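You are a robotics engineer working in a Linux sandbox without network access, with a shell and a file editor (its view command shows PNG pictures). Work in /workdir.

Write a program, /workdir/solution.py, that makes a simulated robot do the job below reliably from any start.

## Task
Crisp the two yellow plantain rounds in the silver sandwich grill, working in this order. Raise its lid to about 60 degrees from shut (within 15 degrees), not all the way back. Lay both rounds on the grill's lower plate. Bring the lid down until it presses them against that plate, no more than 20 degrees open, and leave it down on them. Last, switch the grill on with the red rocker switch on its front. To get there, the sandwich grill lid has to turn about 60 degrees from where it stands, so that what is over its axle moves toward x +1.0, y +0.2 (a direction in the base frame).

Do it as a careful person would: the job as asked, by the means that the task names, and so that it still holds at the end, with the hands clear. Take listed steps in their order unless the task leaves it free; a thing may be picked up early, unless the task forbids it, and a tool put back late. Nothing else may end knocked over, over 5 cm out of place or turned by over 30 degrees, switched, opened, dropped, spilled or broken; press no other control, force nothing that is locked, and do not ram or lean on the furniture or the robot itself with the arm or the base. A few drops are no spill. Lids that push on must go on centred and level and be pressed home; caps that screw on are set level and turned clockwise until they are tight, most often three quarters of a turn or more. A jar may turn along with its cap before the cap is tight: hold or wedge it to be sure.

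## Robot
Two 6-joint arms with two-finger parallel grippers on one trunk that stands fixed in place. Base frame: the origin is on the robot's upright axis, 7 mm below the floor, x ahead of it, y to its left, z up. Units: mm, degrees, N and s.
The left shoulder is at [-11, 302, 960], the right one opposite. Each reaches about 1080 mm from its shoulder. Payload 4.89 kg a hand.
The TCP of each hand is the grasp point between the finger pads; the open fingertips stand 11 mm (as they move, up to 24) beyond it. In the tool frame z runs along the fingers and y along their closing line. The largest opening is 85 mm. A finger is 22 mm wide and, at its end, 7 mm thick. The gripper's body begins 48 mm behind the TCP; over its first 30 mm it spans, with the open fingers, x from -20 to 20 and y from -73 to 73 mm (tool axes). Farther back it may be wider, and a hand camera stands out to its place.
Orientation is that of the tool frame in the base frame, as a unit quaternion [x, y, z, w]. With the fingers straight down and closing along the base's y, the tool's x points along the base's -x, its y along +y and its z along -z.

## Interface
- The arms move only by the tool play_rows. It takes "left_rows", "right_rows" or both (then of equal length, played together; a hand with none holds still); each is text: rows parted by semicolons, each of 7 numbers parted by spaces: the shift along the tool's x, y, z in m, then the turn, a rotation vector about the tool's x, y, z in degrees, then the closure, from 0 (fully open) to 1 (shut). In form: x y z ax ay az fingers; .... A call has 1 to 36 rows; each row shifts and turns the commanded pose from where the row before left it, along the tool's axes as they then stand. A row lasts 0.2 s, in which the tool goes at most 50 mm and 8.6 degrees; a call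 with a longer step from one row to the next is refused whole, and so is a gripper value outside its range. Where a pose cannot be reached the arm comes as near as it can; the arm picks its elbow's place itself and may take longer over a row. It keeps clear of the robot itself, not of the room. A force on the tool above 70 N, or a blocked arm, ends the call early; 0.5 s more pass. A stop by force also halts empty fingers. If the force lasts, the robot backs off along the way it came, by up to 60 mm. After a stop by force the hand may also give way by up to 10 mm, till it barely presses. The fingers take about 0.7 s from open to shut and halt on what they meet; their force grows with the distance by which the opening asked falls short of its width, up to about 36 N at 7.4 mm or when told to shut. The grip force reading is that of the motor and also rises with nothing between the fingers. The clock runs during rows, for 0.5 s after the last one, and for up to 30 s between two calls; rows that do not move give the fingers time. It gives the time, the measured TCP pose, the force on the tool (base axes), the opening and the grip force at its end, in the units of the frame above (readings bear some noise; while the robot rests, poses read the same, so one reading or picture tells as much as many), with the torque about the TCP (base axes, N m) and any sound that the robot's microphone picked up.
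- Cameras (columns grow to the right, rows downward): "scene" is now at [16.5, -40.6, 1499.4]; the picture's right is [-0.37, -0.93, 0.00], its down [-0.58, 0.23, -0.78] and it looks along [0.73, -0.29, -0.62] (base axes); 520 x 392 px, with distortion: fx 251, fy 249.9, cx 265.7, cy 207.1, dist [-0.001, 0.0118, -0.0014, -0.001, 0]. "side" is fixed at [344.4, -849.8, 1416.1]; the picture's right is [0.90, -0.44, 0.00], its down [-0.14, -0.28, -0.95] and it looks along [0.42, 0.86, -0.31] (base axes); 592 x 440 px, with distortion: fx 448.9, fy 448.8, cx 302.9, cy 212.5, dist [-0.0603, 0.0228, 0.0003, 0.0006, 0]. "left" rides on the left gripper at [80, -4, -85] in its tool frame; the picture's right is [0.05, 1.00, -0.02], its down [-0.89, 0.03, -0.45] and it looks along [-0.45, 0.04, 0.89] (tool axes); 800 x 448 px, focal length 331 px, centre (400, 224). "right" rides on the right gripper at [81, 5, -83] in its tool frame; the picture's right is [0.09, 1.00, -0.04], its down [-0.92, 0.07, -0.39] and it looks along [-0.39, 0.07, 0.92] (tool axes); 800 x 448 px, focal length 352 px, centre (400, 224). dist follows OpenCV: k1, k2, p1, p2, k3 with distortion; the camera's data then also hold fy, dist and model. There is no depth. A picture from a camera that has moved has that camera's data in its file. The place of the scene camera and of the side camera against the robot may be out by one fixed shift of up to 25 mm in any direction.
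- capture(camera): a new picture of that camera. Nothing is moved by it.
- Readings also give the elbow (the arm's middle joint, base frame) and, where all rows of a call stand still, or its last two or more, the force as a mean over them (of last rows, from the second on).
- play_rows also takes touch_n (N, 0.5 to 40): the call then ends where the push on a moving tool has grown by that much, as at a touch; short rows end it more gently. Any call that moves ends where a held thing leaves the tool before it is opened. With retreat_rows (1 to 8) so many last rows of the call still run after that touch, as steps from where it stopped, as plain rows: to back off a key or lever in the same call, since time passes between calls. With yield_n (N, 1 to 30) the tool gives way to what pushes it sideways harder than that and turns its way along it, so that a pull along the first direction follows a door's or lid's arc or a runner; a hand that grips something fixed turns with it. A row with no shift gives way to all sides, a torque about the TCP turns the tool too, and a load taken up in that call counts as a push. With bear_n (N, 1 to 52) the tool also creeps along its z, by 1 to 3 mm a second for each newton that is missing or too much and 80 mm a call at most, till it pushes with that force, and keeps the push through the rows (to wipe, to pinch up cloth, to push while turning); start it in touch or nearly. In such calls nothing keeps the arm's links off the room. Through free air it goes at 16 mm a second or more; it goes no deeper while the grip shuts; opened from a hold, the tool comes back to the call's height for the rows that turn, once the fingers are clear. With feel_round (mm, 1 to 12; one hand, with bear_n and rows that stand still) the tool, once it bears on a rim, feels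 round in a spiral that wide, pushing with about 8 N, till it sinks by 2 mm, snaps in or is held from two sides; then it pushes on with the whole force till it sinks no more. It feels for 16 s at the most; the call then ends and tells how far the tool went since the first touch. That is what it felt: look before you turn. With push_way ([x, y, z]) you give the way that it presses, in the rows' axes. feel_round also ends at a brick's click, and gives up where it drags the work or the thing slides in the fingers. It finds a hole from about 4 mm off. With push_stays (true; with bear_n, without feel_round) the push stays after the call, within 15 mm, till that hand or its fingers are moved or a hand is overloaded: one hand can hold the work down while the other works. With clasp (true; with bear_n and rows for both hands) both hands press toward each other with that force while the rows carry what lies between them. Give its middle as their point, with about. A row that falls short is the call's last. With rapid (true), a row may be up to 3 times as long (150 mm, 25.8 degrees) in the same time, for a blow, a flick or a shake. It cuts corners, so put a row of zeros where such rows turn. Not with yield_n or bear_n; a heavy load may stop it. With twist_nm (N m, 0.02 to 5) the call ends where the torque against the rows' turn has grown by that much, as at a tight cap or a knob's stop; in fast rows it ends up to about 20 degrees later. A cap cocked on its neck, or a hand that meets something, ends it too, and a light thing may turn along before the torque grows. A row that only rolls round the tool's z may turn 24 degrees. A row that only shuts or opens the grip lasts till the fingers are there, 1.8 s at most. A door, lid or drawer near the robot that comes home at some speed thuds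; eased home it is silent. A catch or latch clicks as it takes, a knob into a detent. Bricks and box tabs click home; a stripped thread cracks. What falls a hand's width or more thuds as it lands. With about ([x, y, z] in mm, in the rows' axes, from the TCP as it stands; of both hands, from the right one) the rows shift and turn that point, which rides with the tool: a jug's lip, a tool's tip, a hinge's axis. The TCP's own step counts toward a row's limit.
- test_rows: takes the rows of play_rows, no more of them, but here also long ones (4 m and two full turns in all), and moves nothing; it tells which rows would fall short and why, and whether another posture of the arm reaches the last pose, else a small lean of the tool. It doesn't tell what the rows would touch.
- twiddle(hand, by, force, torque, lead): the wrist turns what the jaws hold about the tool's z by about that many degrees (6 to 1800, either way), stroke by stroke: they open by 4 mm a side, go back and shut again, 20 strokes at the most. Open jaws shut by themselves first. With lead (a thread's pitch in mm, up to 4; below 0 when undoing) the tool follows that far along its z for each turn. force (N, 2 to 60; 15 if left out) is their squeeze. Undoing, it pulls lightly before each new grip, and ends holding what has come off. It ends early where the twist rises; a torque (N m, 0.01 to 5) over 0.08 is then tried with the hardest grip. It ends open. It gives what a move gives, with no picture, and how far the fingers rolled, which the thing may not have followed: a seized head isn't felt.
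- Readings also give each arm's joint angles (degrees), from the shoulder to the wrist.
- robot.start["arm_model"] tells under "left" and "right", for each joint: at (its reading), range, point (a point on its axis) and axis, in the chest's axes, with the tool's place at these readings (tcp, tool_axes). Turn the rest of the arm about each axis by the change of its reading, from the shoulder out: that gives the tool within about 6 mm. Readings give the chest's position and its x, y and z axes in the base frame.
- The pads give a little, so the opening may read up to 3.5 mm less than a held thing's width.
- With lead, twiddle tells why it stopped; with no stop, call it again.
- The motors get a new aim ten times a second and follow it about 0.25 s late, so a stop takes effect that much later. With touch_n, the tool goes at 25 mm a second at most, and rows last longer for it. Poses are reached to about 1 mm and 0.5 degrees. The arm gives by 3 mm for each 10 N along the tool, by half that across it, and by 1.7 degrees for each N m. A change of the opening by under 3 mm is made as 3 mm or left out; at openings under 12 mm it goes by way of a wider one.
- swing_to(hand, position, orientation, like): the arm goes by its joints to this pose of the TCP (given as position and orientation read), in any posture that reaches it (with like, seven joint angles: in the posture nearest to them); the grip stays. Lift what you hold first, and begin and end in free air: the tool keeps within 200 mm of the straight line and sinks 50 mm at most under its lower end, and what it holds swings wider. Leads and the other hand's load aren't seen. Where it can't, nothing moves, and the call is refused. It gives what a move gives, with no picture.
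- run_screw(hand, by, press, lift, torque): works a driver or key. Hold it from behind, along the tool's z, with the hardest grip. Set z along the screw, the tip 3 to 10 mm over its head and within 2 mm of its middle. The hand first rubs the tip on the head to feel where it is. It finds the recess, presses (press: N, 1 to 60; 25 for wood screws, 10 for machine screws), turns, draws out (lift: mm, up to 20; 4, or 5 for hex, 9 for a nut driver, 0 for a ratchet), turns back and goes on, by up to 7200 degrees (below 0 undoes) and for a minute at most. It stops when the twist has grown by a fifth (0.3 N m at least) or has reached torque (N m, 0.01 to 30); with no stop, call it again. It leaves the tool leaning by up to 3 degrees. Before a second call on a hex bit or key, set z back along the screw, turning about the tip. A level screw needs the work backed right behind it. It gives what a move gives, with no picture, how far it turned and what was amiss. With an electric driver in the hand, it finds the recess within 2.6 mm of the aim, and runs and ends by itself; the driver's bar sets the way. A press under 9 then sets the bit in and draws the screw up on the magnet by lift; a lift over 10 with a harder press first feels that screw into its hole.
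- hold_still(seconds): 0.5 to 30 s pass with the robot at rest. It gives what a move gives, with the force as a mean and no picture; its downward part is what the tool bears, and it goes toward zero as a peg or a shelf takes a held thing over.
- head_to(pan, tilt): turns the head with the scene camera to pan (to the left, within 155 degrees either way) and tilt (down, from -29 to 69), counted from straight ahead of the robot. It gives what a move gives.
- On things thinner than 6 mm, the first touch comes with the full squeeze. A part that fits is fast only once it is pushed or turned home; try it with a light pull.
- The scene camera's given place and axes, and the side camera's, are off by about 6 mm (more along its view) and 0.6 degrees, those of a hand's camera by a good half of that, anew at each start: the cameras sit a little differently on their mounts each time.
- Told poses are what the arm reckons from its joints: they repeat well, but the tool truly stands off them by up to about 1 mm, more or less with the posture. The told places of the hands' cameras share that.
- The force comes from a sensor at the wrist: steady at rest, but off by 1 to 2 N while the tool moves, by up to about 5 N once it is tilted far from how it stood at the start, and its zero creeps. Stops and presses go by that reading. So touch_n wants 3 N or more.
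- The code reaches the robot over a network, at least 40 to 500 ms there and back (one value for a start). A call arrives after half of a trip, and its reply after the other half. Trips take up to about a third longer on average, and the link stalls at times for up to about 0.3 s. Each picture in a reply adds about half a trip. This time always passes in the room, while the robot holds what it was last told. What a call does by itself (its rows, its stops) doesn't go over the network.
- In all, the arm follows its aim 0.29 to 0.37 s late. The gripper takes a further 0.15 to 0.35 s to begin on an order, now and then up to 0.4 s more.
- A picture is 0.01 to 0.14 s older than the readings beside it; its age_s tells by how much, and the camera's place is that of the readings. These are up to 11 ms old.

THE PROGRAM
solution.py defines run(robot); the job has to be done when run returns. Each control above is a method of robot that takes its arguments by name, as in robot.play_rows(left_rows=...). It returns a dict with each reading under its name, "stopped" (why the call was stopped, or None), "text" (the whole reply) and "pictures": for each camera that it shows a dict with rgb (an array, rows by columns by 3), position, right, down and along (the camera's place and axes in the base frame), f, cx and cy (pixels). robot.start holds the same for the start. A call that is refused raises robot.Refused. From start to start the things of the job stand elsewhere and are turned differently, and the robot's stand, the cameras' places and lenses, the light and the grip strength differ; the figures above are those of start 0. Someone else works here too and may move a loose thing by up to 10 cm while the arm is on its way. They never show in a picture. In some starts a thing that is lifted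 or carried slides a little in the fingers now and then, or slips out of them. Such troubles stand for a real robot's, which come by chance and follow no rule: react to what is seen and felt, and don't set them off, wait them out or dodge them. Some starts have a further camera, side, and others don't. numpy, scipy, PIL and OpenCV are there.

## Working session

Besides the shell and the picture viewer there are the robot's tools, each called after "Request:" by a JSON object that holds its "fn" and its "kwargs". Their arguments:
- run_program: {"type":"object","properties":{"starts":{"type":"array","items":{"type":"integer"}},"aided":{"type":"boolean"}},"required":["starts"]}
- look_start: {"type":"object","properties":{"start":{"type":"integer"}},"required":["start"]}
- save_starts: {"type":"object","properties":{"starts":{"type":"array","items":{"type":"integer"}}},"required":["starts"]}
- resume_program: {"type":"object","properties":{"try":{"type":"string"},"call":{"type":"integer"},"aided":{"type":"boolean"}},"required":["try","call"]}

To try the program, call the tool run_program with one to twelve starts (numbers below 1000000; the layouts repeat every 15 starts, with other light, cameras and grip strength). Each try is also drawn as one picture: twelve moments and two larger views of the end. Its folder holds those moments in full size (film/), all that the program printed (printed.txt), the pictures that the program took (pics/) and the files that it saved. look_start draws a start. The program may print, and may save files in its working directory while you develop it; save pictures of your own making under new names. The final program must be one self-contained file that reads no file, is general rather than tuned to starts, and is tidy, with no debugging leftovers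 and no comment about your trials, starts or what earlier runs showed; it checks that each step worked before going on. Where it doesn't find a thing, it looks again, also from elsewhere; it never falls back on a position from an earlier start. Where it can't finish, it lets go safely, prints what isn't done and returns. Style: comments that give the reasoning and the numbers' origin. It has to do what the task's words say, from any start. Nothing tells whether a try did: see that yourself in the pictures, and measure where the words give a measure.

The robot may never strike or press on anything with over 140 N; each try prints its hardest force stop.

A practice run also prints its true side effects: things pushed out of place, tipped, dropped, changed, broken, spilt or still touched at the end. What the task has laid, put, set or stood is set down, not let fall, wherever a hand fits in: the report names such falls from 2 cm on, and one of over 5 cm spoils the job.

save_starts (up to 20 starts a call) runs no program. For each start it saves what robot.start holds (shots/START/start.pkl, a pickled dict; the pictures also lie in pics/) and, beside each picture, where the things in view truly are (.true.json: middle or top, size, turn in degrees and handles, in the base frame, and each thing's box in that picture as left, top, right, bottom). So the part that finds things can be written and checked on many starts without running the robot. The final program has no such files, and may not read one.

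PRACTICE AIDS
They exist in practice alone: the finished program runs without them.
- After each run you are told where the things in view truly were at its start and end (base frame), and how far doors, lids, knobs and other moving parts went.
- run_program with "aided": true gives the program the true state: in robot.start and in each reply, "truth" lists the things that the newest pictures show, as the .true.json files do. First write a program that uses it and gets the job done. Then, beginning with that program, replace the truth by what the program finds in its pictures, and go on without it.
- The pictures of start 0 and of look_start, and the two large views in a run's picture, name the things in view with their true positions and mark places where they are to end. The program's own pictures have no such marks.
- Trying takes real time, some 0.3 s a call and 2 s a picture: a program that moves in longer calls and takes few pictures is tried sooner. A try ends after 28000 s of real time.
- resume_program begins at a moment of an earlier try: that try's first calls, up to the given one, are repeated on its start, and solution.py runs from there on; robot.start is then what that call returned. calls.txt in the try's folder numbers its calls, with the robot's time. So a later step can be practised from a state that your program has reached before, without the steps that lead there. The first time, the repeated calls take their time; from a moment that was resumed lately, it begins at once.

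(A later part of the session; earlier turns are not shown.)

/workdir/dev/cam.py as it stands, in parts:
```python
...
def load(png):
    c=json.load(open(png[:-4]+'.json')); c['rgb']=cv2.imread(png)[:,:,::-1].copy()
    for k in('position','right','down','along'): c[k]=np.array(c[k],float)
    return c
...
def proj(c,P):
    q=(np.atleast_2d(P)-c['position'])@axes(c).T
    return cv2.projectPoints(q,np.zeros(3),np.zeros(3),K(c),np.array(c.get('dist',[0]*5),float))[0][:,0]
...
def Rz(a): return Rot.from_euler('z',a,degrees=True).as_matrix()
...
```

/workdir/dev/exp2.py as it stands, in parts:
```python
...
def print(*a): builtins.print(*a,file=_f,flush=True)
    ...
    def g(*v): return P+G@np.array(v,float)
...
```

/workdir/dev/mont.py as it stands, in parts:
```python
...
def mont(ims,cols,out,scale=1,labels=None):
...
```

```bash
cd /workdir; cat dev/cal.py; cat dev/cam.py; cat dev/exp2.py; cat dev/showlog.py; cat dev/mont.py
```

```text
from cam import *
from mont import mont
import pickle,itertools,time
from scipy.ndimage import map_coordinates
from scipy.optimize import minimize,least_squares
np.set_printoptions(suppress=True,precision=2,linewidth=200)
D0=dict(xi=11,yi=1.7,yo=7.2,zb=-26.,zt=11.,xf=-11.,zc=8.5)
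def edges(g,D):
    E=[((D['xi'],g+D['yi'],-24),(D['xi'],g+D['yi'],2),(0,1,0),16),
       ((D['xi'],g+D['yo'],-24),(D['xi'],g+D['yo'],-6),(0,-1,0),12),
       ((D['xi'],g+2.8,D['zb']),(D['xi'],g+6.2,D['zb']),(0,0,1),5),
       ((-5,g,D['zt']),(5,g,D['zt']),(0,0,1),6),
       ((D['xf'],g,-20),(D['xf'],g,2),(-1,0,0),8),
       ((10,g+.5,D['zc']),(10,g+1.3,D['zc']),(0,0,1),2),
       ((0,g,D['zb']),(9,g,D['zb']),(0,0,1),6)]
    P=[];T=[];B=[];I=[]
    for s in(1,-1):
        m=np.array([1,s,1])
        for k,(a,b,n,c) in enumerate(E):
            a=np.array(a)*m;b=np.array(b)*m
            P+=list(np.linspace(a,b,c));T+=[(b-a)/np.linalg.norm(b-a)]*c;B+=[np.array(n)*m]*c;I+=[k]*c
    return np.array(P),np.array(T),np.array(B,float),np.array(I)
class HC:
    def __init__(s,c,p,R,gap):
        s.c=c;s.pos=R.T@(c['position']-p);s.ax=axes(c)@R;s.g=gap/2
        s.L=cv2.GaussianBlur(np.log(c['rgb'].mean(2)+8).astype(np.float32),(0,0),0.8)
        s.lin=cv2.GaussianBlur(c['rgb'].mean(2).astype(np.float32),(0,0),0.8)
    def pr(s,P,x):
        q=(P-s.pos-x[:3])@(s.ax@Rot.from_rotvec(x[3:],degrees=True).as_matrix().T).T
        return q[...,:2]/q[...,2:]*s.c['f']+[s.c['cx'],s.c['cy']]
    def at(s,uv,L=None): return map_coordinates(s.L if L is None else L,[uv[...,1],uv[...,0]],order=1,mode='nearest')
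    def fit(s,D):
        P,T,B,I=edges(s.g,D);x=np.zeros(6)
        uv=s.pr(P,x);t=s.pr(P+T,x)-uv;n=np.c_[-t[:,1],t[:,0]];n/=np.linalg.norm(n,axis=1,keepdims=True)
        n*=np.sign(np.sum(n*(s.pr(P+B,x)-uv),1))[:,None]
        G=np.array(list(itertools.product(np.arange(-10,10.1,.8),repeat=3)))
        uv=s.pr(P[None]-G[:,None],x)
        sc=np.tanh((s.at(uv+2*n)-s.at(uv-2*n))/.4).mean(1);x[:3]=G[sc.argmax()]
        for w in(4,2.5):
            o=np.arange(-w,w+.01,.1)[:,None,None];uv=s.pr(P,x)
            gr=s.at(uv+(o+1)*n,s.lin)-s.at(uv+(o-1)*n,s.lin)
            wt=np.clip(gr-0.6*gr.max(0),0,None)+1e-9
            off=(wt*o[:,:,0]).sum(0)/wt.sum(0);ok=gr.max(0)>5
            seen=uv+off[:,None]*n
            f=lambda x:np.r_[np.sum((s.pr(P,x)-seen)*n,1)[ok]/.4,x[3:]/.25]
            x=least_squares(f,x,loss='soft_l1').x
        s.x,s.seen,s.n,s.ok,s.I=x,seen,n,ok,I
        s.res=np.sum((s.pr(P,x)-seen)*n,1)
        return x,sc.max()
if __name__=='__main__':
    H=[]
    import glob
    for f in sorted(glob.glob('../shots/*/start.pkl')):
        d=pickle.load(open(f,'rb'))
        for h in('left','right'):
            H.append(HC(d['pictures'][h],np.array(d[h+'_position']),Rot.from_quat(d[h+'_orientation']).as_matrix(),d[h+'_finger_gap']))
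    D=dict(D0)
    for it in range(3):
        R=[h.fit(D) for h in H]
        X=np.array([r[0] for r in R]);print('mean',X.mean(0),'sd',X.std(0),'score',min(r[1] for r in R))
        print([ (round(np.median(np.concatenate([h.res[(h.I==k)&h.ok] for h in H])),2),round(np.std(np.concatenate([h.res[(h.I==k)&h.ok] for h in H])),2)) for k in range(7)])
        keys=['yi','yo','zb','xf','zc']
        def f(v):
            DD=dict(D);DD.update(zip(keys,v));o=[]
            for i,h in enumerate(H):
                x=v[5+6*i:11+6*i];P=edges(h.g,DD)[0]
                o+=[np.sum((h.pr(P,x)-h.seen)*h.n,1)*h.ok/.4,x[3:]/.25]
            return np.concatenate(o)
        m=len(H[0].ok)+3;S=np.zeros((m*len(H),5+6*len(H)),bool);S[:,:5]=1
        for i in range(len(H)): S[m*i:m*i+m,5+6*i:11+6*i]=1
        v=least_squares(f,np.r_[[D[k] for k in keys],X.ravel()],loss='soft_l1',jac_sparsity=S,max_nfev=25).x
        D.update(zip(keys,np.round(v[:5],2)));print(D)
    for r,h in zip(R,H): print(r[0],round(r[1],2),round(h.ok.mean(),2),round(np.median(np.abs(h.res[h.ok])),2))
import json,numpy as np,cv2
from scipy.spatial.transform import Rotation as Rot
def load(png):
    c=json.load(open(png[:-4]+'.json')); c['rgb']=cv2.imread(png)[:,:,::-1].copy()
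    for k in('position','right','down','along'): c[k]=np.array(c[k],float)
    return c
def axes(c): return np.array([c['right'],c['down'],c['along']])
def K(c): return np.array([[c['f'],0,c['cx']],[0,c.get('fy',c['f']),c['cy']],[0,0,1.]])
def proj(c,P):
    q=(np.atleast_2d(P)-c['position'])@axes(c).T
    return cv2.projectPoints(q,np.zeros(3),np.zeros(3),K(c),np.array(c.get('dist',[0]*5),float))[0][:,0]
def ray(c,uv):
    n=cv2.undistortPoints(np.array(uv,float).reshape(-1,1,2),K(c),np.array(c.get('dist',[0]*5),float))[:,0]
    d=np.c_[n,np.ones(len(n))]@axes(c); return d/np.linalg.norm(d,axis=1,keepdims=True)
def tri(obs):
    A=np.zeros((3,3));b=np.zeros(3)
    for c,uv in obs:
        d=ray(c,uv)[0];M=np.eye(3)-np.outer(d,d);A+=M;b+=M@c['position']
    p=np.linalg.solve(A,b); return p,[np.round(proj(c,p)[0]-uv,1).tolist() for c,uv in obs]
def Rz(a): return Rot.from_euler('z',a,degrees=True).as_matrix()
def Ry(a): return Rot.from_euler('y',a,degrees=True).as_matrix()
import builtins
_f=open('full.txt','w')
def print(*a): builtins.print(*a,file=_f,flush=True)
def tip(gap): return 24.3-57.15*(1-np.sqrt(1-(gap/114.3-0.097)**2))
def run(robot):
    P,yaw=grill_truth(robot.start); G=Rz(yaw)
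    a=Arm(robot,'right'); l=Arm(robot,'left')
    log=[('start',robot.start)]
    def g(*v): return P+G@np.array(v,float)
    def snap(tag,arm):
        c=robot.capture(camera=arm.hand)
        log.append((tag,dict(hand=arm.hand,pic=c['pictures'][arm.hand],p=arm.p,R=arm.R,gap=arm.gap,truth=c['truth'])))
        print('   snap',tag,[(t['name'][-6:],t.get('now'),np.round(G.T@(np.array(t['centre'])-P)).tolist(),t.get('tilt')) for t in c['truth'] if t['name'] in('sandwich grill lid','fried plantain round','sandwich grill switch')])
        return c
    def go(*A,**K): a.sync(); return a.go(*A,**K)
    try:
        SURV=((400,-300,1280),tool(5,15))
        l.go([((400,200,1250),tool(-20,20))],tag='lside');snap('survey',l)
        go([SURV],tag='surv');c=snap('survey',a)
        gp={966:33,988:33,920:33,996:31,950:30,946:29,964:27,933:25}.get(int(P[0]),32)
        out=[]
        for r in [np.array(t['centre']) for t in c['truth'] if 'round' in t['name']]:
          for rep in range(2):
            hd=np.degrees(np.arctan2(r[1]+420,r[0]-60))+rep*20
            R=tool(hd,30);q=r+[0,0,2]-15*R[:,2]
            go([(q+[0,0,100],R,70),(q+[0,0,40],R)],tag='over');c=snap('over',a)
            r=min([np.array(t['centre']) for t in c['truth'] if 'round' in t['name']],key=lambda v:np.linalg.norm(v-r));q=r+[0,0,2]-15*R[:,2]
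            go([(q+[0,0,40],R),(q,R)],step=10,tag='down');snap('down',a)
            rr=go([(a.p,a.R,gp)],tag='shut');o=[a.gap,rr['right_grip_force']]
            rr=go([(q+[0,0,40],R),(q+[0,60,40],R),(q+[0,0,40],R),(q+[0,0,10],R)],step=20,tag='carry');snap('held',a);o+=[a.gap,rr['right_grip_force'],(rr['stopped'] or '')[30:50]]
            go([(q,R)],step=1,touch_n=3,tag='set');go([(a.p,a.R,60)],tag='open');go([(q+[0,0,100],R)],tag='up');out.append(o)
        builtins.print('grip',gp,out)
        go([(g(-300,0,90),tool(yaw,35),85)],tag='front');snap('front',a)
        go([(g(-310,-130,100),tool(yaw+22,38))],tag='look');snap('look',a)
        R=tool(yaw,50,-90);a.grip=1
        up=G@np.array([np.cos(np.radians(50)),0,np.sin(np.radians(50))])
        def sw(x): return g(x,-85,-52.5-0.6*max(x+217,-3))-7*up-24*R[:,2],R
        go([(sw(-280)[0]+[0,0,80],R),sw(-225)],tag='sw');go([sw(-220)],tag='sw');f0=a.f;out=[]
        for x in np.arange(-217,-206,1.0):
            rr=a.go([sw(x)],step=4,tag=x);out.append(np.round(G.T@(a.f-f0),0)[[0,2]].astype(int).tolist())
            if 'click' in rr['text']: out.append('click');break
        builtins.print('switch',out,np.round(G.T@(a.p+7*up+24*R[:,2]-P),1))
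        a.go([sw(-235)],tag='back')
        go([(sw(-280)[0]+[0,0,80],R),(g(-300,0,90),tool(yaw,35),85)],tag='front');snap('front3',a)
    finally:
        pickle.dump(log,open('log.pkl','wb'))
import pickle,sys
from mont import mont
L=pickle.load(open(sys.argv[1]+'/log.pkl','rb'))[1:]
tags=sys.argv[4:]
L=[(i,t,d) for i,(t,d) in enumerate(L) if not tags or t in tags or str(i) in tags]
mont([d['pic']['rgb'][:,:,::-1] for i,t,d in L],int(sys.argv[2]),'/workdir/pics/m.png',float(sys.argv[3]),[f"{i} {t} {d['hand']}" for i,t,d in L])
import sys,numpy as np,cv2
def mont(ims,cols,out,scale=1,labels=None):
    ims=[cv2.resize(i,None,fx=scale,fy=scale,interpolation=cv2.INTER_CUBIC if scale>1 else cv2.INTER_AREA) for i in ims]
    h=max(i.shape[0] for i in ims);w=max(i.shape[1] for i in ims)
    rows=(len(ims)+cols-1)//cols
    M=np.zeros((rows*h,cols*w,3),np.uint8)
    for k,i in enumerate(ims):
        r,c=divmod(k,cols); i=np.ascontiguousarray(i)
        if labels: cv2.putText(i,str(labels[k]),(4,16),0,0.55,(0,255,255),1,cv2.LINE_AA)
        M[r*h:r*h+i.shape[0],c*w:c*w+i.shape[1]]=i
    cv2.imwrite(out,M)
if __name__=='__main__':
    out,cols,scale=sys.argv[1],int(sys.argv[2]),float(sys.argv[3])
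    mont([cv2.imread(f) for f in sys.argv[4:]],cols,out,scale,[f[-34:] for f in sys.argv[4:]])
```

```bash
cd /workdir; python3 dev/showlog.py runs/005_start6 2 1.0 survey front look lookb; cat shots/0/pics/*right.true.json | head -c 3000; ls shots/0 shots/0/pics; nproc
```

```text
{"time_s": 0.0, "things": [{"name": "sandwich grill lid", "centre": [853.0, -76.0, 1009.0], "handles": [[734.0, -97.0, 1007.0]], "moves": "turns", "axis": [-0.17, 0.99, 0.0], "pivot": [966.0, -56.0, 992.0], "now": -0.0, "shut_open": [0.0, 100.0], "box": [351, 403, 507, 448]}, {"name": "fried plantain round", "centre": [703.0, -337.0, 930.0], "size": [35.0, 36.0, 26.0], "yaw": -4.0, "tilt": 0, "foot_top_z": [917.0, 943.0], "box": [274, 341, 298, 365]}, {"name": "fried plantain round", "centre": [648.0, 21.0, 930.0], "size": [36.0, 37.0, 26.0], "yaw": -90.0, "tilt": 0, "foot_top_z": [917.0, 943.0]}, {"name": "sandwich grill switch", "centre": [771.0, -177.0, 948.0], "moves": "turns", "axis": [0.17, -0.99, 0.0], "pivot": [772.0, -176.0, 947.0], "now": -7.0, "shut_open": [-7.0, 7.0], "box": [373, 388, 383, 402]}]}shots/0:
pics
start.pkl

shots/0/pics:
000_left.json
000_left.png
000_left.true.json
000_right.json
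000_right.png
000_right.true.json
000_scene.json
000_scene.png
000_scene.true.json
000_side.json
000_side.png
000_side.true.json
2
```

View /workdir/pics/m.png

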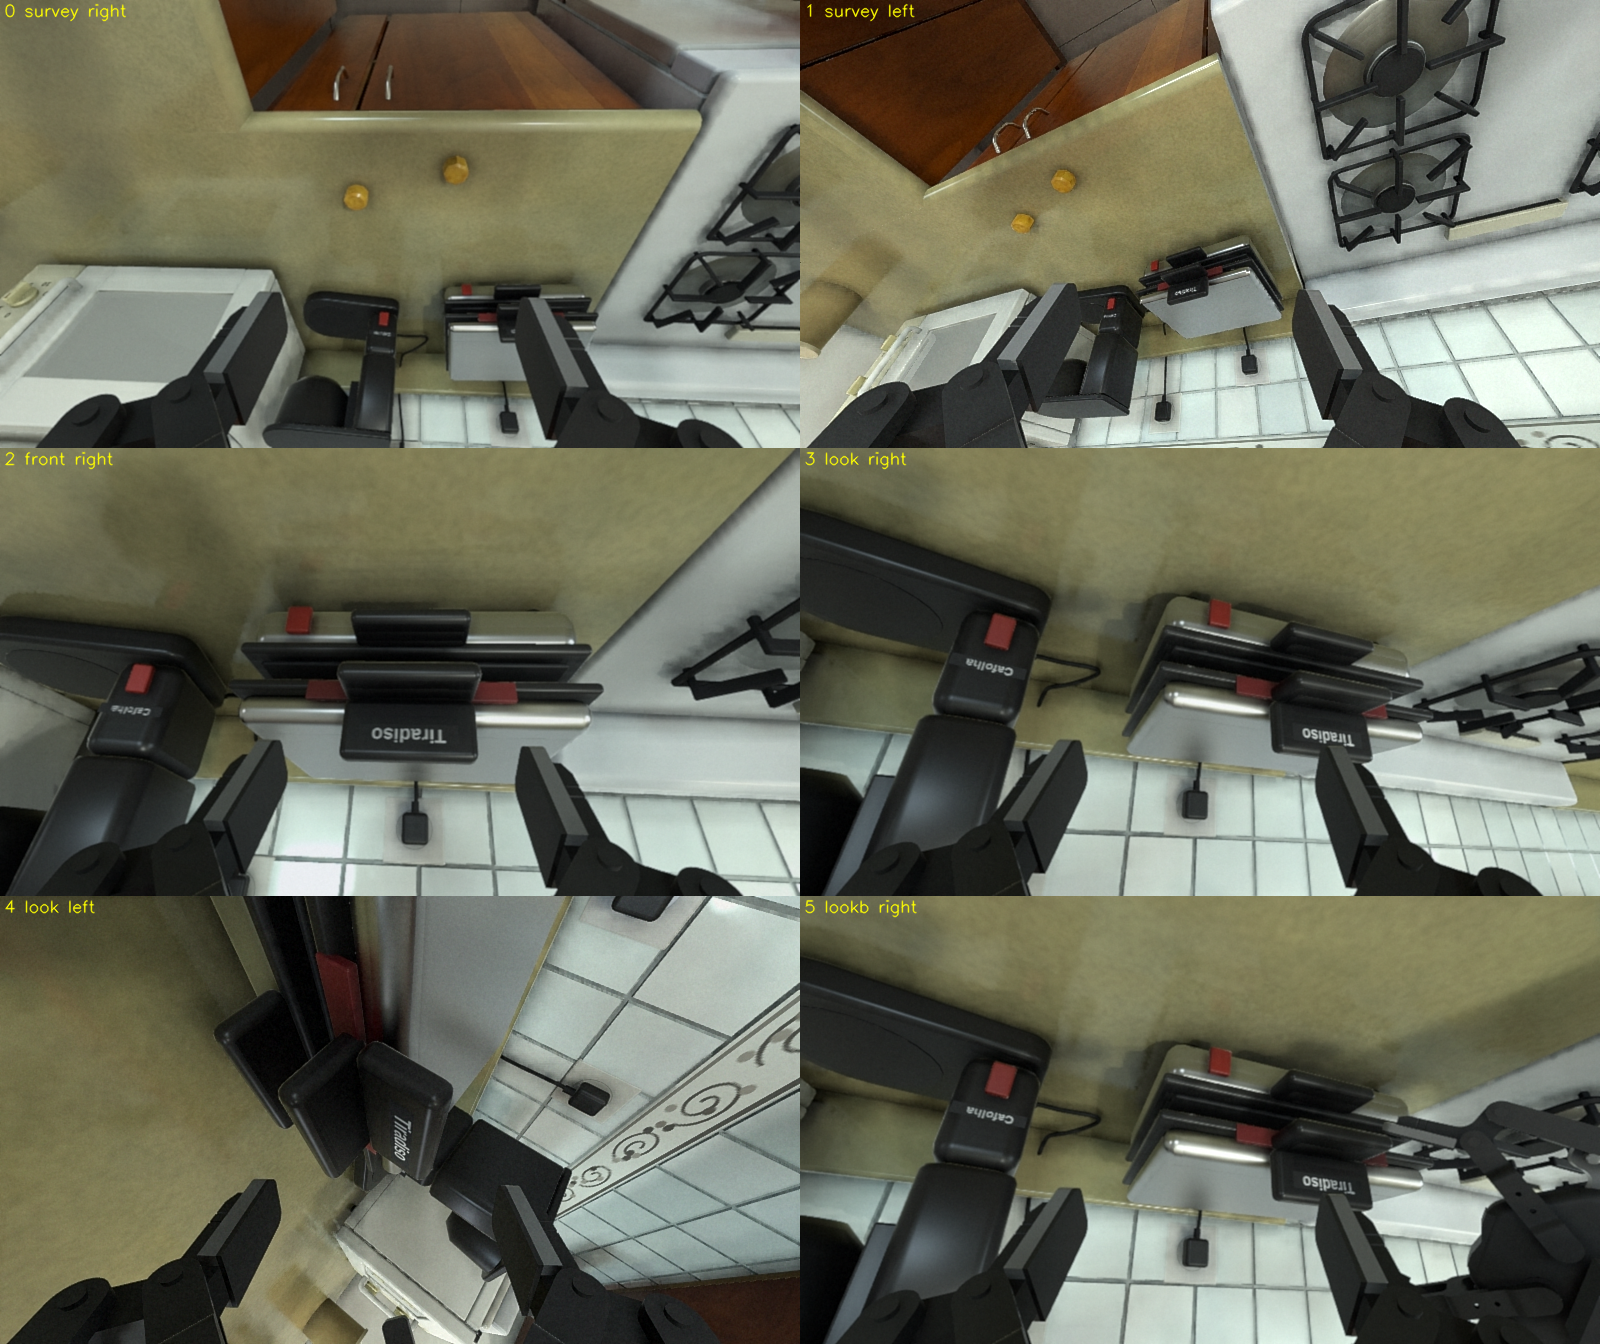

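```bash
cd /workdir; ls runs/005_start6 runs/005_start6/pics | head -30; cat > dev/col.py <<'E'
from cam import *
import pickle,glob
np.set_printoptions(suppress=True,precision=2,linewidth=200)
def gt(tr):
    lid=[t for t in tr if t['name']=='sandwich grill lid'][0]
    d=np.array(lid['pivot'])-np.array(lid['handles'][0])
    return np.array(lid['pivot']),np.degrees(np.arctan2(d[1],d[0]))
def ab(c,P,r=2):
    u,v=np.round(proj(c,P)[0]).astype(int)
    if not(r<=u<800-r and r<=v<448-r): return None
    m=c['rgb'][v-r:v+r+1,u-r:u+r+1].reshape(-1,3).mean(0);l=np.log(m+8)
    return np.array([m[0].round(),l[0]-l[1],l[1]-l[2]])
for f in sorted(glob.glob('../runs/00[56]*/log.pkl')):
    L=pickle.load(open(f,'rb'));P,yaw=gt(L[0][1]['truth']);G=Rz(yaw);g=lambda *v:P+G@np.array(v,float)
    print(f)
    done=set()
    for t,d in L[1:]:
        if (t,d['hand']) in done: continue
        done.add((t,d['hand']));c=d['pic']
        if t=='front': print('  front rocker',ab(c,g(-216,-85,-45)),'strip',ab(c,g(-207,60,13)),ab(c,g(-207,-60,13)),'counter',ab(c,g(-260,0,-75),6),'lid',ab(c,g(-170,75,32)))
        if t in('survey','over'): print('  ',t,d['hand'],[ (ab(c,np.array(x['centre']),3),ab(c,np.array(x['centre'])+[20,35,-13],3)) for x in d['truth'] if 'round' in x['name']])
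E
cd dev; python3 col.py | sed 's/array//g'
```

```text
runs/005_start6:
calls.txt
film
film.png
log.pkl
pics
printed.txt
solution.py

runs/005_start6/pics:
000_left.json
000_left.png
000_right.json
000_right.png
000_scene.json
000_scene.png
000_side.json
000_side.png
003_right.json
003_right.png
004_left.json
004_left.png
008_right.json
008_right.png
010_right.json
010_right.png
013_left.json
013_left.png
014_right.json
014_right.png
../runs/005_start0/log.pkl
   survey right [(([150.  ,   0.12,   1.04]), ([104.  ,  -0.09,   0.34])), (([148.  ,   0.1 ,   1.03]), ([154.  ,   0.09,   0.84]))]
   survey left [(([169.  ,   0.21,   1.14]), ([120.  ,  -0.01,   0.33])), (([193.  ,   0.19,   0.85]), ([128.  ,  -0.01,   0.27]))]
  front rocker [69.    0.09  0.33] strip [99.    0.58  0.11] [69.    0.47  0.12] counter [120.    -0.09   0.35] lid [133.    -0.15   0.05]
   over right [(([135.  ,   0.14,   1.03]), ([104.  ,  -0.1 ,   0.29])), (None, None)]
../runs/005_start1/log.pkl
   survey right [(([117.  ,   0.25,   0.74]), ([64.  , -0.  ,  0.32])), (([146.  ,   0.18,   0.49]), ([74.  , -0.05,  0.27]))]
   survey left [(([130.  ,   0.16,   0.74]), ([70.  , -0.04,  0.36])), (([143.  ,   0.18,   0.85]), ([79.  , -0.09,  0.33]))]
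  front rocker [58.    0.87 -0.02] strip [58.    0.76 -0.14] [38.    0.65 -0.06] counter [60.   -0.06  0.28] lid [79.   -0.11 -0.05]
   over right [(([120.  ,   0.2 ,   0.36]), ([57.  , -0.01,  0.31])), (([111.  ,   0.23,   0.9 ]), ([66.  , -0.05,  0.29]))]
../runs/005_start11/log.pkl
   survey right [(([120.  ,   0.07,   0.8 ]), ([80.  , -0.13,  0.15])), (([141.  ,   0.05,   0.72]), ([97.  , -0.17,  0.13]))]
   survey left [(([169.  ,   0.24,   0.87]), ([102.  ,   0.05,   0.29])), (([176.  ,   0.23,   0.91]), ([125.  ,   0.01,   0.27]))]
  front rocker [67.    0.81  0.04] strip [65.    0.55 -0.15] [42.    0.44 -0.1 ] counter [84.   -0.17  0.13] lid [92.   -0.26 -0.16]
   over right [(([115.  ,   0.06,   0.66]), ([71.  , -0.14,  0.13])), (([140.  ,   0.04,   0.82]), ([98.  , -0.17,  0.08]))]
../runs/005_start14/log.pkl
   survey right [(([143.  ,   0.26,   0.96]), ([87.  ,  0.04,  0.25])), (([170.  ,   0.24,   1.03]), ([90.  ,  0.03,  0.27]))]
   survey left [(([125.  ,   0.17,   1.24]), ([71.  , -0.05,  0.21])), (([149.  ,   0.15,   1.28]), ([78.  , -0.06,  0.21]))]
  front rocker [118.     1.05   0.27] strip [102.     0.75   0.07] [79.    0.66  0.16] counter [102.     0.02   0.27] lid [141.    -0.08   0.06]
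   over right [(([158.  ,   0.25,   0.85]), ([86.  ,  0.04,  0.28])), (([178.  ,   0.22,   0.97]), ([161.  ,   0.24,   1.08]))]
../runs/005_start6/log.pkl
   survey right [(([161.  ,   0.21,   0.8 ]), ([122.  ,   0.04,   0.35])), (([142.  ,   0.23,   0.89]), ([120.  ,   0.06,   0.35]))]
   survey left [(([174.  ,   0.24,   1.09]), ([148.  ,   0.04,   0.31])), (([159.  ,   0.28,   1.09]), ([132.  ,   0.09,   0.4 ]))]
  front rocker [90.    0.88  0.17] strip [93.    0.64  0.04] [64.    0.55  0.06] counter [120.     0.02   0.35] lid [136.    -0.07   0.01]
   over right [(([171.  ,   0.22,   0.81]), ([129.  ,   0.02,   0.29])), (None, None)]
../runs/005_start9/log.pkl
   survey right [(([123.  ,   0.26,   0.75]), ([96.  ,  0.02,  0.28])), (([128.  ,   0.24,   0.64]), ([102.  ,  -0.  ,   0.25]))]
   survey left [(([110.  ,   0.25,   0.93]), ([81.  , -0.01,  0.38])), (([111.  ,   0.24,   0.85]), ([86.  , -0.04,  0.33]))]
  front rocker [69.    1.03  0.47] strip [71.    0.69  0.13] [48.    0.68  0.19] counter [93.   -0.02  0.23] lid [95.   -0.05 -0.03]
   over right [(([103.  ,   0.24,   0.5 ]), ([89.  ,  0.01,  0.21])), (([93.  ,  0.26,  0.73]), ([87.  ,  0.01,  0.24]))]
../runs/006_start0/log.pkl
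   survey left [(([158.  ,   0.21,   1.14]), ([127.  ,  -0.01,   0.28])), (([177.  ,   0.22,   1.  ]), ([125.  ,  -0.  ,   0.32]))]
   survey right [(([156.  ,   0.12,   1.08]), ([113.  ,  -0.09,   0.34])), (([154.  ,   0.1 ,   1.01]), ([158.  ,   0.08,   0.78]))]
   over right [(([146.  ,   0.15,   1.09]), ([121.  ,  -0.09,   0.27])), (None, None)]
  front rocker [71.    0.12  0.33] strip [100.     0.59   0.11] [67.    0.52  0.11] counter [120.    -0.1    0.35] lid [133.    -0.15   0.05]
../runs/006_start1/log.pkl
   survey left [(([154.  ,   0.18,   0.83]), ([84.  , -0.05,  0.36])), (([170.  ,   0.17,   0.86]), ([93.  , -0.09,  0.34]))]
   survey right [(([129.  ,   0.24,   0.64]), ([68.  , -0.  ,  0.33])), (([159.  ,   0.17,   0.49]), ([79.  , -0.05,  0.27]))]
   over right [(([119.  ,   0.26,   0.57]), ([61.  , -0.02,  0.24])), (([85.  ,  0.21,  0.78]), ([55.  , -0.04,  0.12]))]
  front rocker [62.    0.85 -0.02] strip [63.    0.75 -0.14] [41.    0.64 -0.06] counter [66.   -0.07  0.29] lid [87.   -0.11 -0.05]
../runs/006_start11/log.pkl
   survey left [(([148.  ,   0.24,   0.89]), ([116.  ,   0.02,   0.22])), (([163.  ,   0.23,   0.92]), ([121.  ,   0.01,   0.25]))]
   survey right [(([129.  ,   0.07,   0.77]), ([87.  , -0.13,  0.14])), (([155.  ,   0.05,   0.7 ]), ([105.  ,  -0.17,   0.13]))]
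   over right [(([124.  ,   0.08,   0.83]), ([75.  , -0.14,  0.14])), (([151.  ,   0.04,   0.78]), ([81.  , -0.17,  0.09]))]
  front rocker [66.    0.8   0.02] strip [68.    0.57 -0.14] [44.    0.37 -0.1 ] counter [87.   -0.17  0.13] lid [96.   -0.26 -0.16]
../runs/006_start14/log.pkl
   survey left [(([153.  ,   0.16,   1.27]), ([87.  , -0.05,  0.2 ])), (([155.  ,   0.16,   1.29]), ([86.  , -0.06,  0.2 ]))]
   survey right [(([138.  ,   0.26,   0.99]), ([83.  ,  0.04,  0.25])), (([168.  ,   0.24,   1.01]), ([87.  ,  0.02,  0.27]))]
   over right [(([157.  ,   0.26,   1.12]), ([92.  ,  0.02,  0.24])), (([162.  ,   0.24,   1.  ]), None)]
  front rocker [98.    1.05  0.26] strip [89.    0.81  0.07] [68.    0.7   0.15] counter [87.    0.02  0.28] lid [120.    -0.08   0.06]
../runs/006_start2/log.pkl
   survey left [(([158.  ,   0.37,   1.34]), ([97.  ,  0.15,  0.51])), (([157.  ,   0.36,   1.38]), ([85.  ,  0.16,  0.52]))]
   survey right [(([137.  ,   0.28,   1.03]), ([86.  ,  0.07,  0.48])), (([142.  ,   0.27,   0.88]), ([79.  ,  0.09,  0.5 ]))]
   over right [(([106.  ,   0.27,   1.07]), ([87.  ,  0.05,  0.43])), (None, ([67.  ,  0.09,  0.48]))]
  front rocker [89.    0.93  0.47] strip [90.    0.74  0.25] [65.    0.65  0.28] counter [91.    0.02  0.46] lid [130.    -0.05   0.12]
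../runs/006_start4/log.pkl
   survey left [(([194.  ,   0.29,   0.83]), ([113.  ,   0.02,   0.29])), (([190.  ,   0.29,   0.73]), ([114.  ,   0.05,   0.29]))]
   survey right [(([154.  ,   0.22,   0.74]), ([94.  , -0.02,  0.26])), (([147.  ,   0.28,   0.94]), ([88.  ,  0.01,  0.31]))]
   over right [(([154.  ,   0.23,   0.81]), ([92.  , -0.02,  0.26])), (None, None)]
  front rocker [99.    0.92  0.4 ] strip [97.    0.59  0.09] [60.    0.55  0.13] counter [93.   -0.04  0.26] lid [130.    -0.03  -0.04]
../runs/006_start5/log.pkl
   survey left [(([167.  ,   0.21,   1.1 ]), ([96.  , -0.01,  0.36])), (([192.  ,   0.17,   0.9 ]), ([98.  , -0.01,  0.36]))]
   survey right [(([197.  ,   0.2 ,   0.72]), ([103.  ,   0.01,   0.32])), (([192.  ,   0.19,   0.64]), ([130.  ,   0.09,   0.47]))]
   over right [(([171.  ,   0.24,   0.98]), ([99.  ,  0.04,  0.33])), (None, None)]
  front rocker [103.     0.94   0.26] strip [98.    0.74  0.11] [64.    0.59  0.11] counter [96.    0.01  0.35] lid [139.    -0.06   0.02]
../runs/006_start9/log.pkl
   survey left [(([105.  ,   0.24,   1.03]), ([83.  , -0.02,  0.35])), (([108.  ,   0.25,   1.  ]), ([85.  , -0.04,  0.32]))]
   survey right [(([105.  ,   0.27,   0.72]), ([81.  ,  0.02,  0.29])), (([110.  ,   0.25,   0.67]), ([88.  ,  0.01,  0.24]))]
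   over right [(([92.  ,  0.26,  0.61]), ([87.  ,  0.01,  0.21])), (([79.  ,  0.26,  0.78]), ([84.  ,  0.  ,  0.24]))]
  front rocker [75.    1.06  0.45] strip [79.    0.72  0.1 ] [51.    0.72  0.2 ] counter [100.    -0.02   0.22] lid [105.    -0.04  -0.03]
```

```bash
cd /workdir/dev; cat > v1.py <<'E'
from cam import *
from mont import mont
import pickle,glob
ims=[];lab=[]
for f in sorted(glob.glob('../runs/006*/log.pkl'))+['../runs/005_start6/log.pkl']:
    L=pickle.load(open(f,'rb'))
    for t,d in L[1:]:
        if t in('front','front3'): ims.append(d['pic']['rgb'][130:330,200:640,::-1][::-1,::-1]);lab.append(f[8:20]+t)
mont(ims[:12],2,'../pics/m.png',1.8,lab)
E
python3 v1.py
```

```text
(no output)
```

View /workdir/pics/m.png

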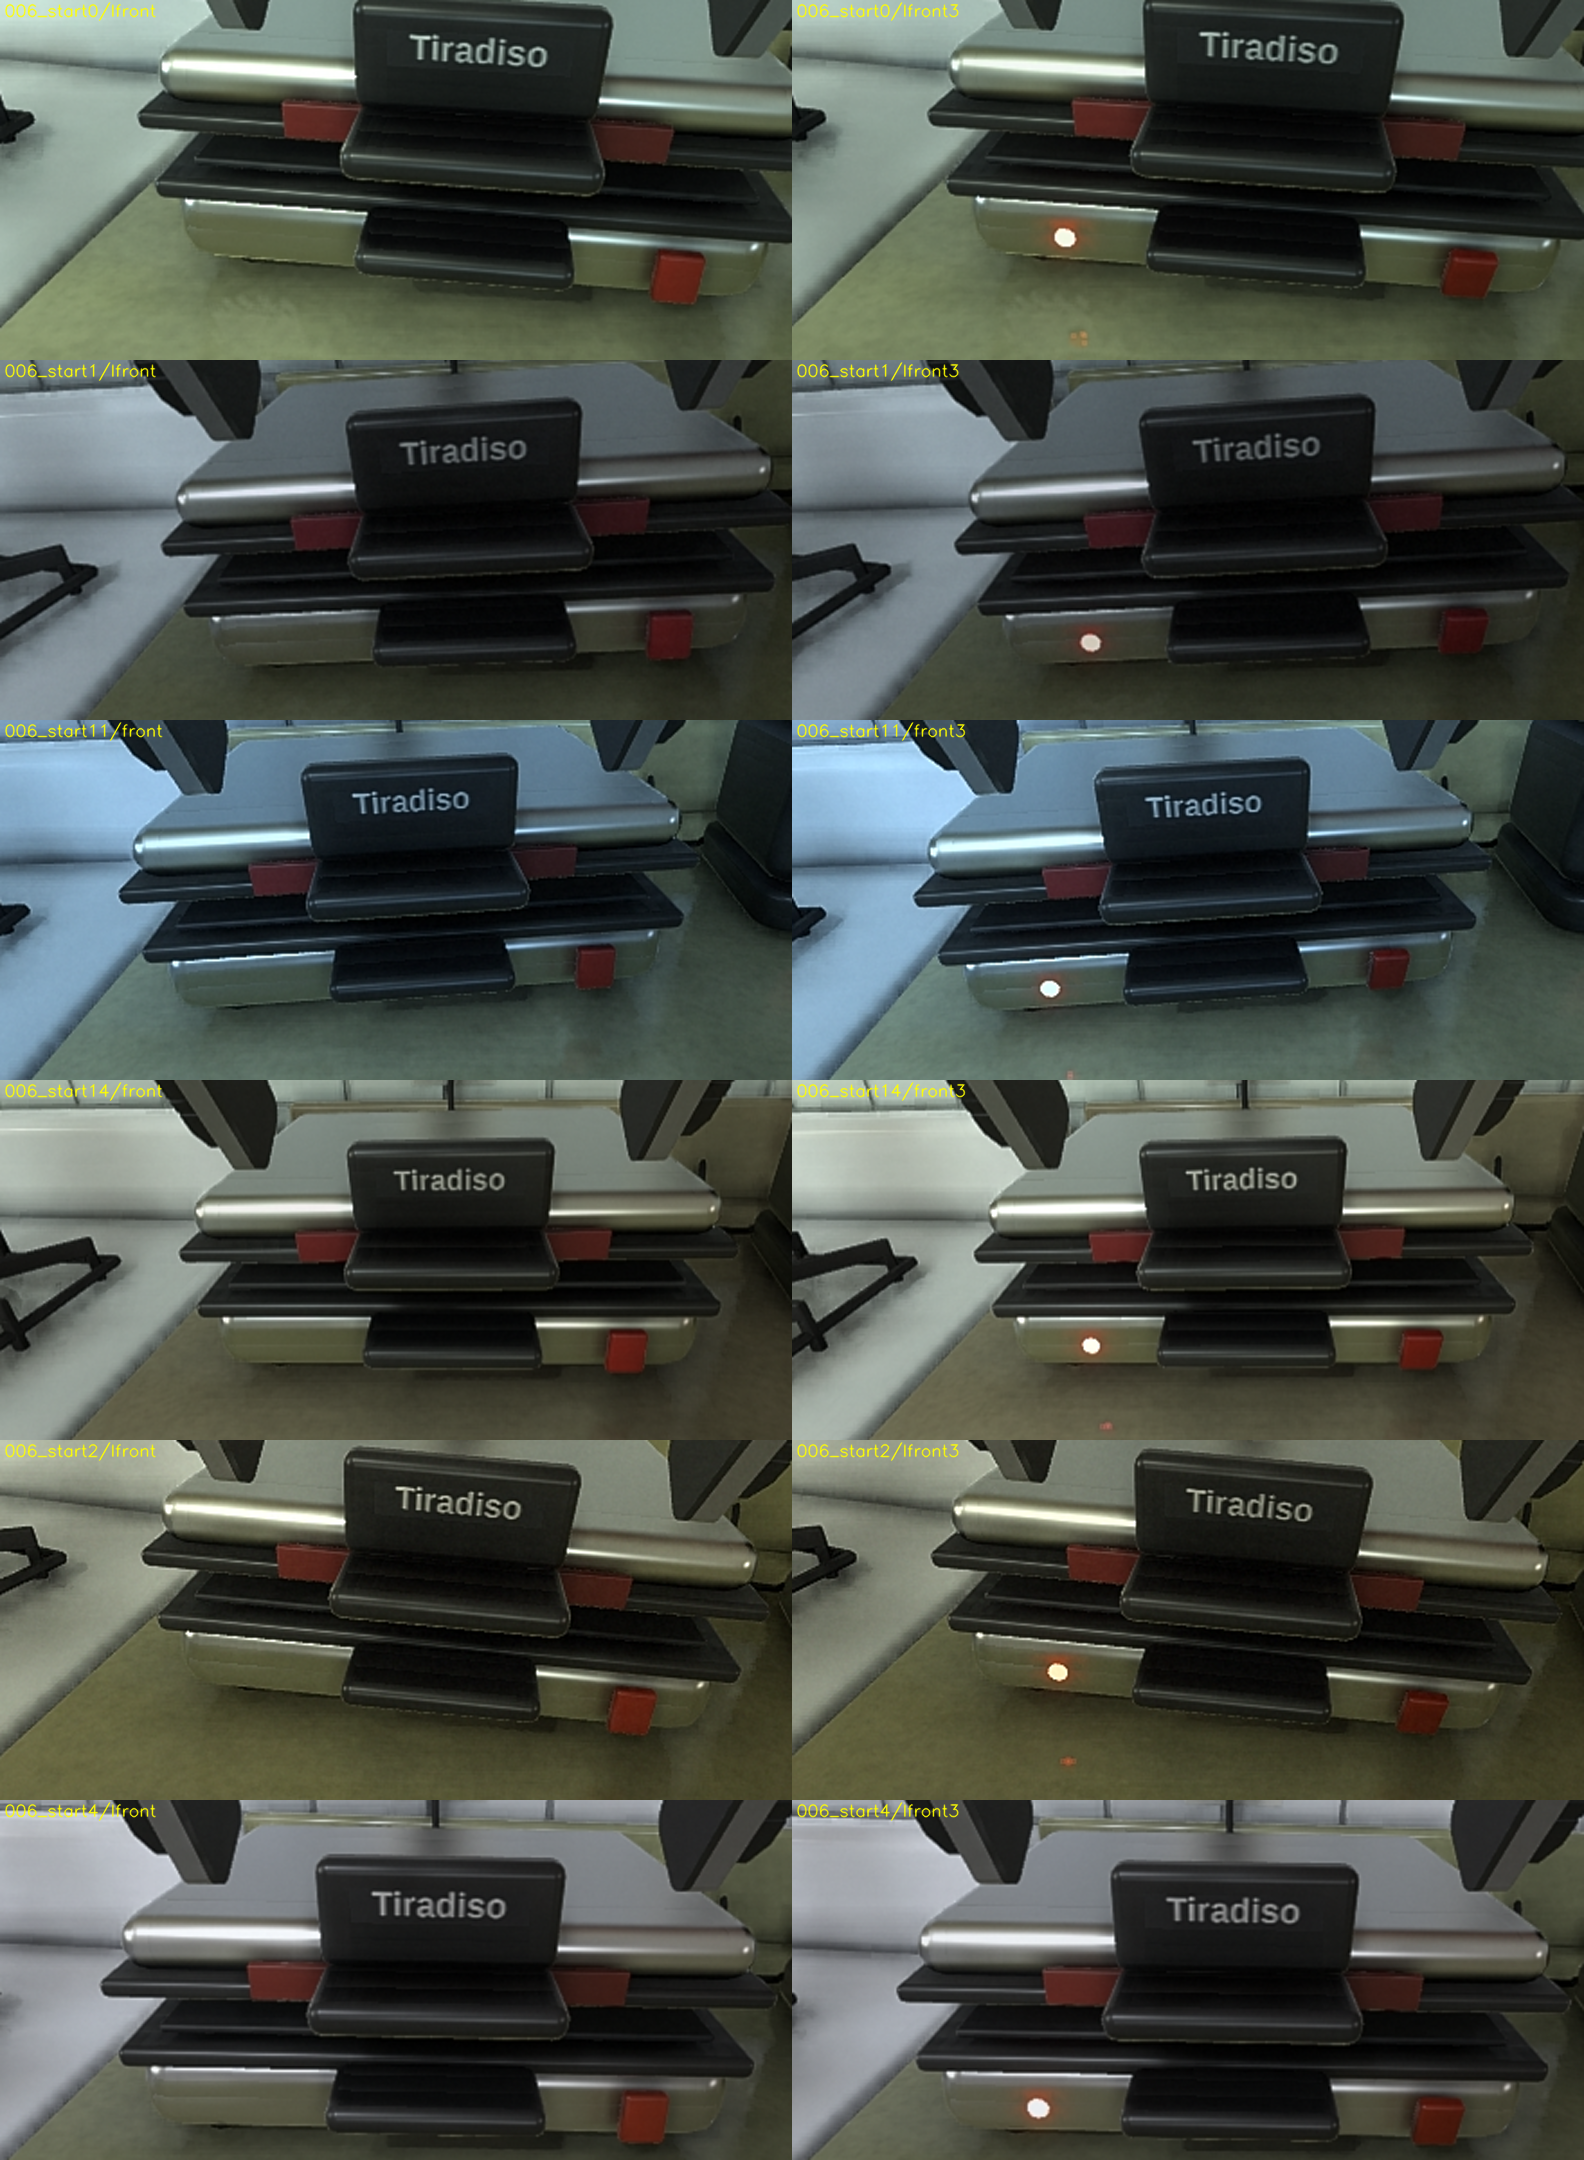

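```bash
cd /workdir/dev; cat > v2.py <<'E'
from cam import *
from mont import mont
import pickle,glob,sys
ims=[];lab=[]
for r,tags in [('006_start1',['survey','over','down','held']),('006_start9',['survey','over']),('005_start6',['survey2','above','laid','plate'])]:
    L=pickle.load(open('../runs/'+r+'/log.pkl','rb'))
    for tag in tags:
        d=[d for t,d in L[1:] if t==tag and d['hand']=='right'][-1]
        im=cv2.GaussianBlur(d['pic']['rgb'].astype(np.float32),(0,0),0.8);l=np.log(im+8);y=l[...,0]-l[...,2]
        ims+=[d['pic']['rgb'][:,:,::-1],cv2.applyColorMap(np.clip((y+.2)*150,0,255).astype(np.uint8),cv2.COLORMAP_TURBO)];lab+=[r+tag,'']
mont(ims,4,'../pics/m.png',0.6,lab)
E
python3 v2.py
```

```text
(no output)
```

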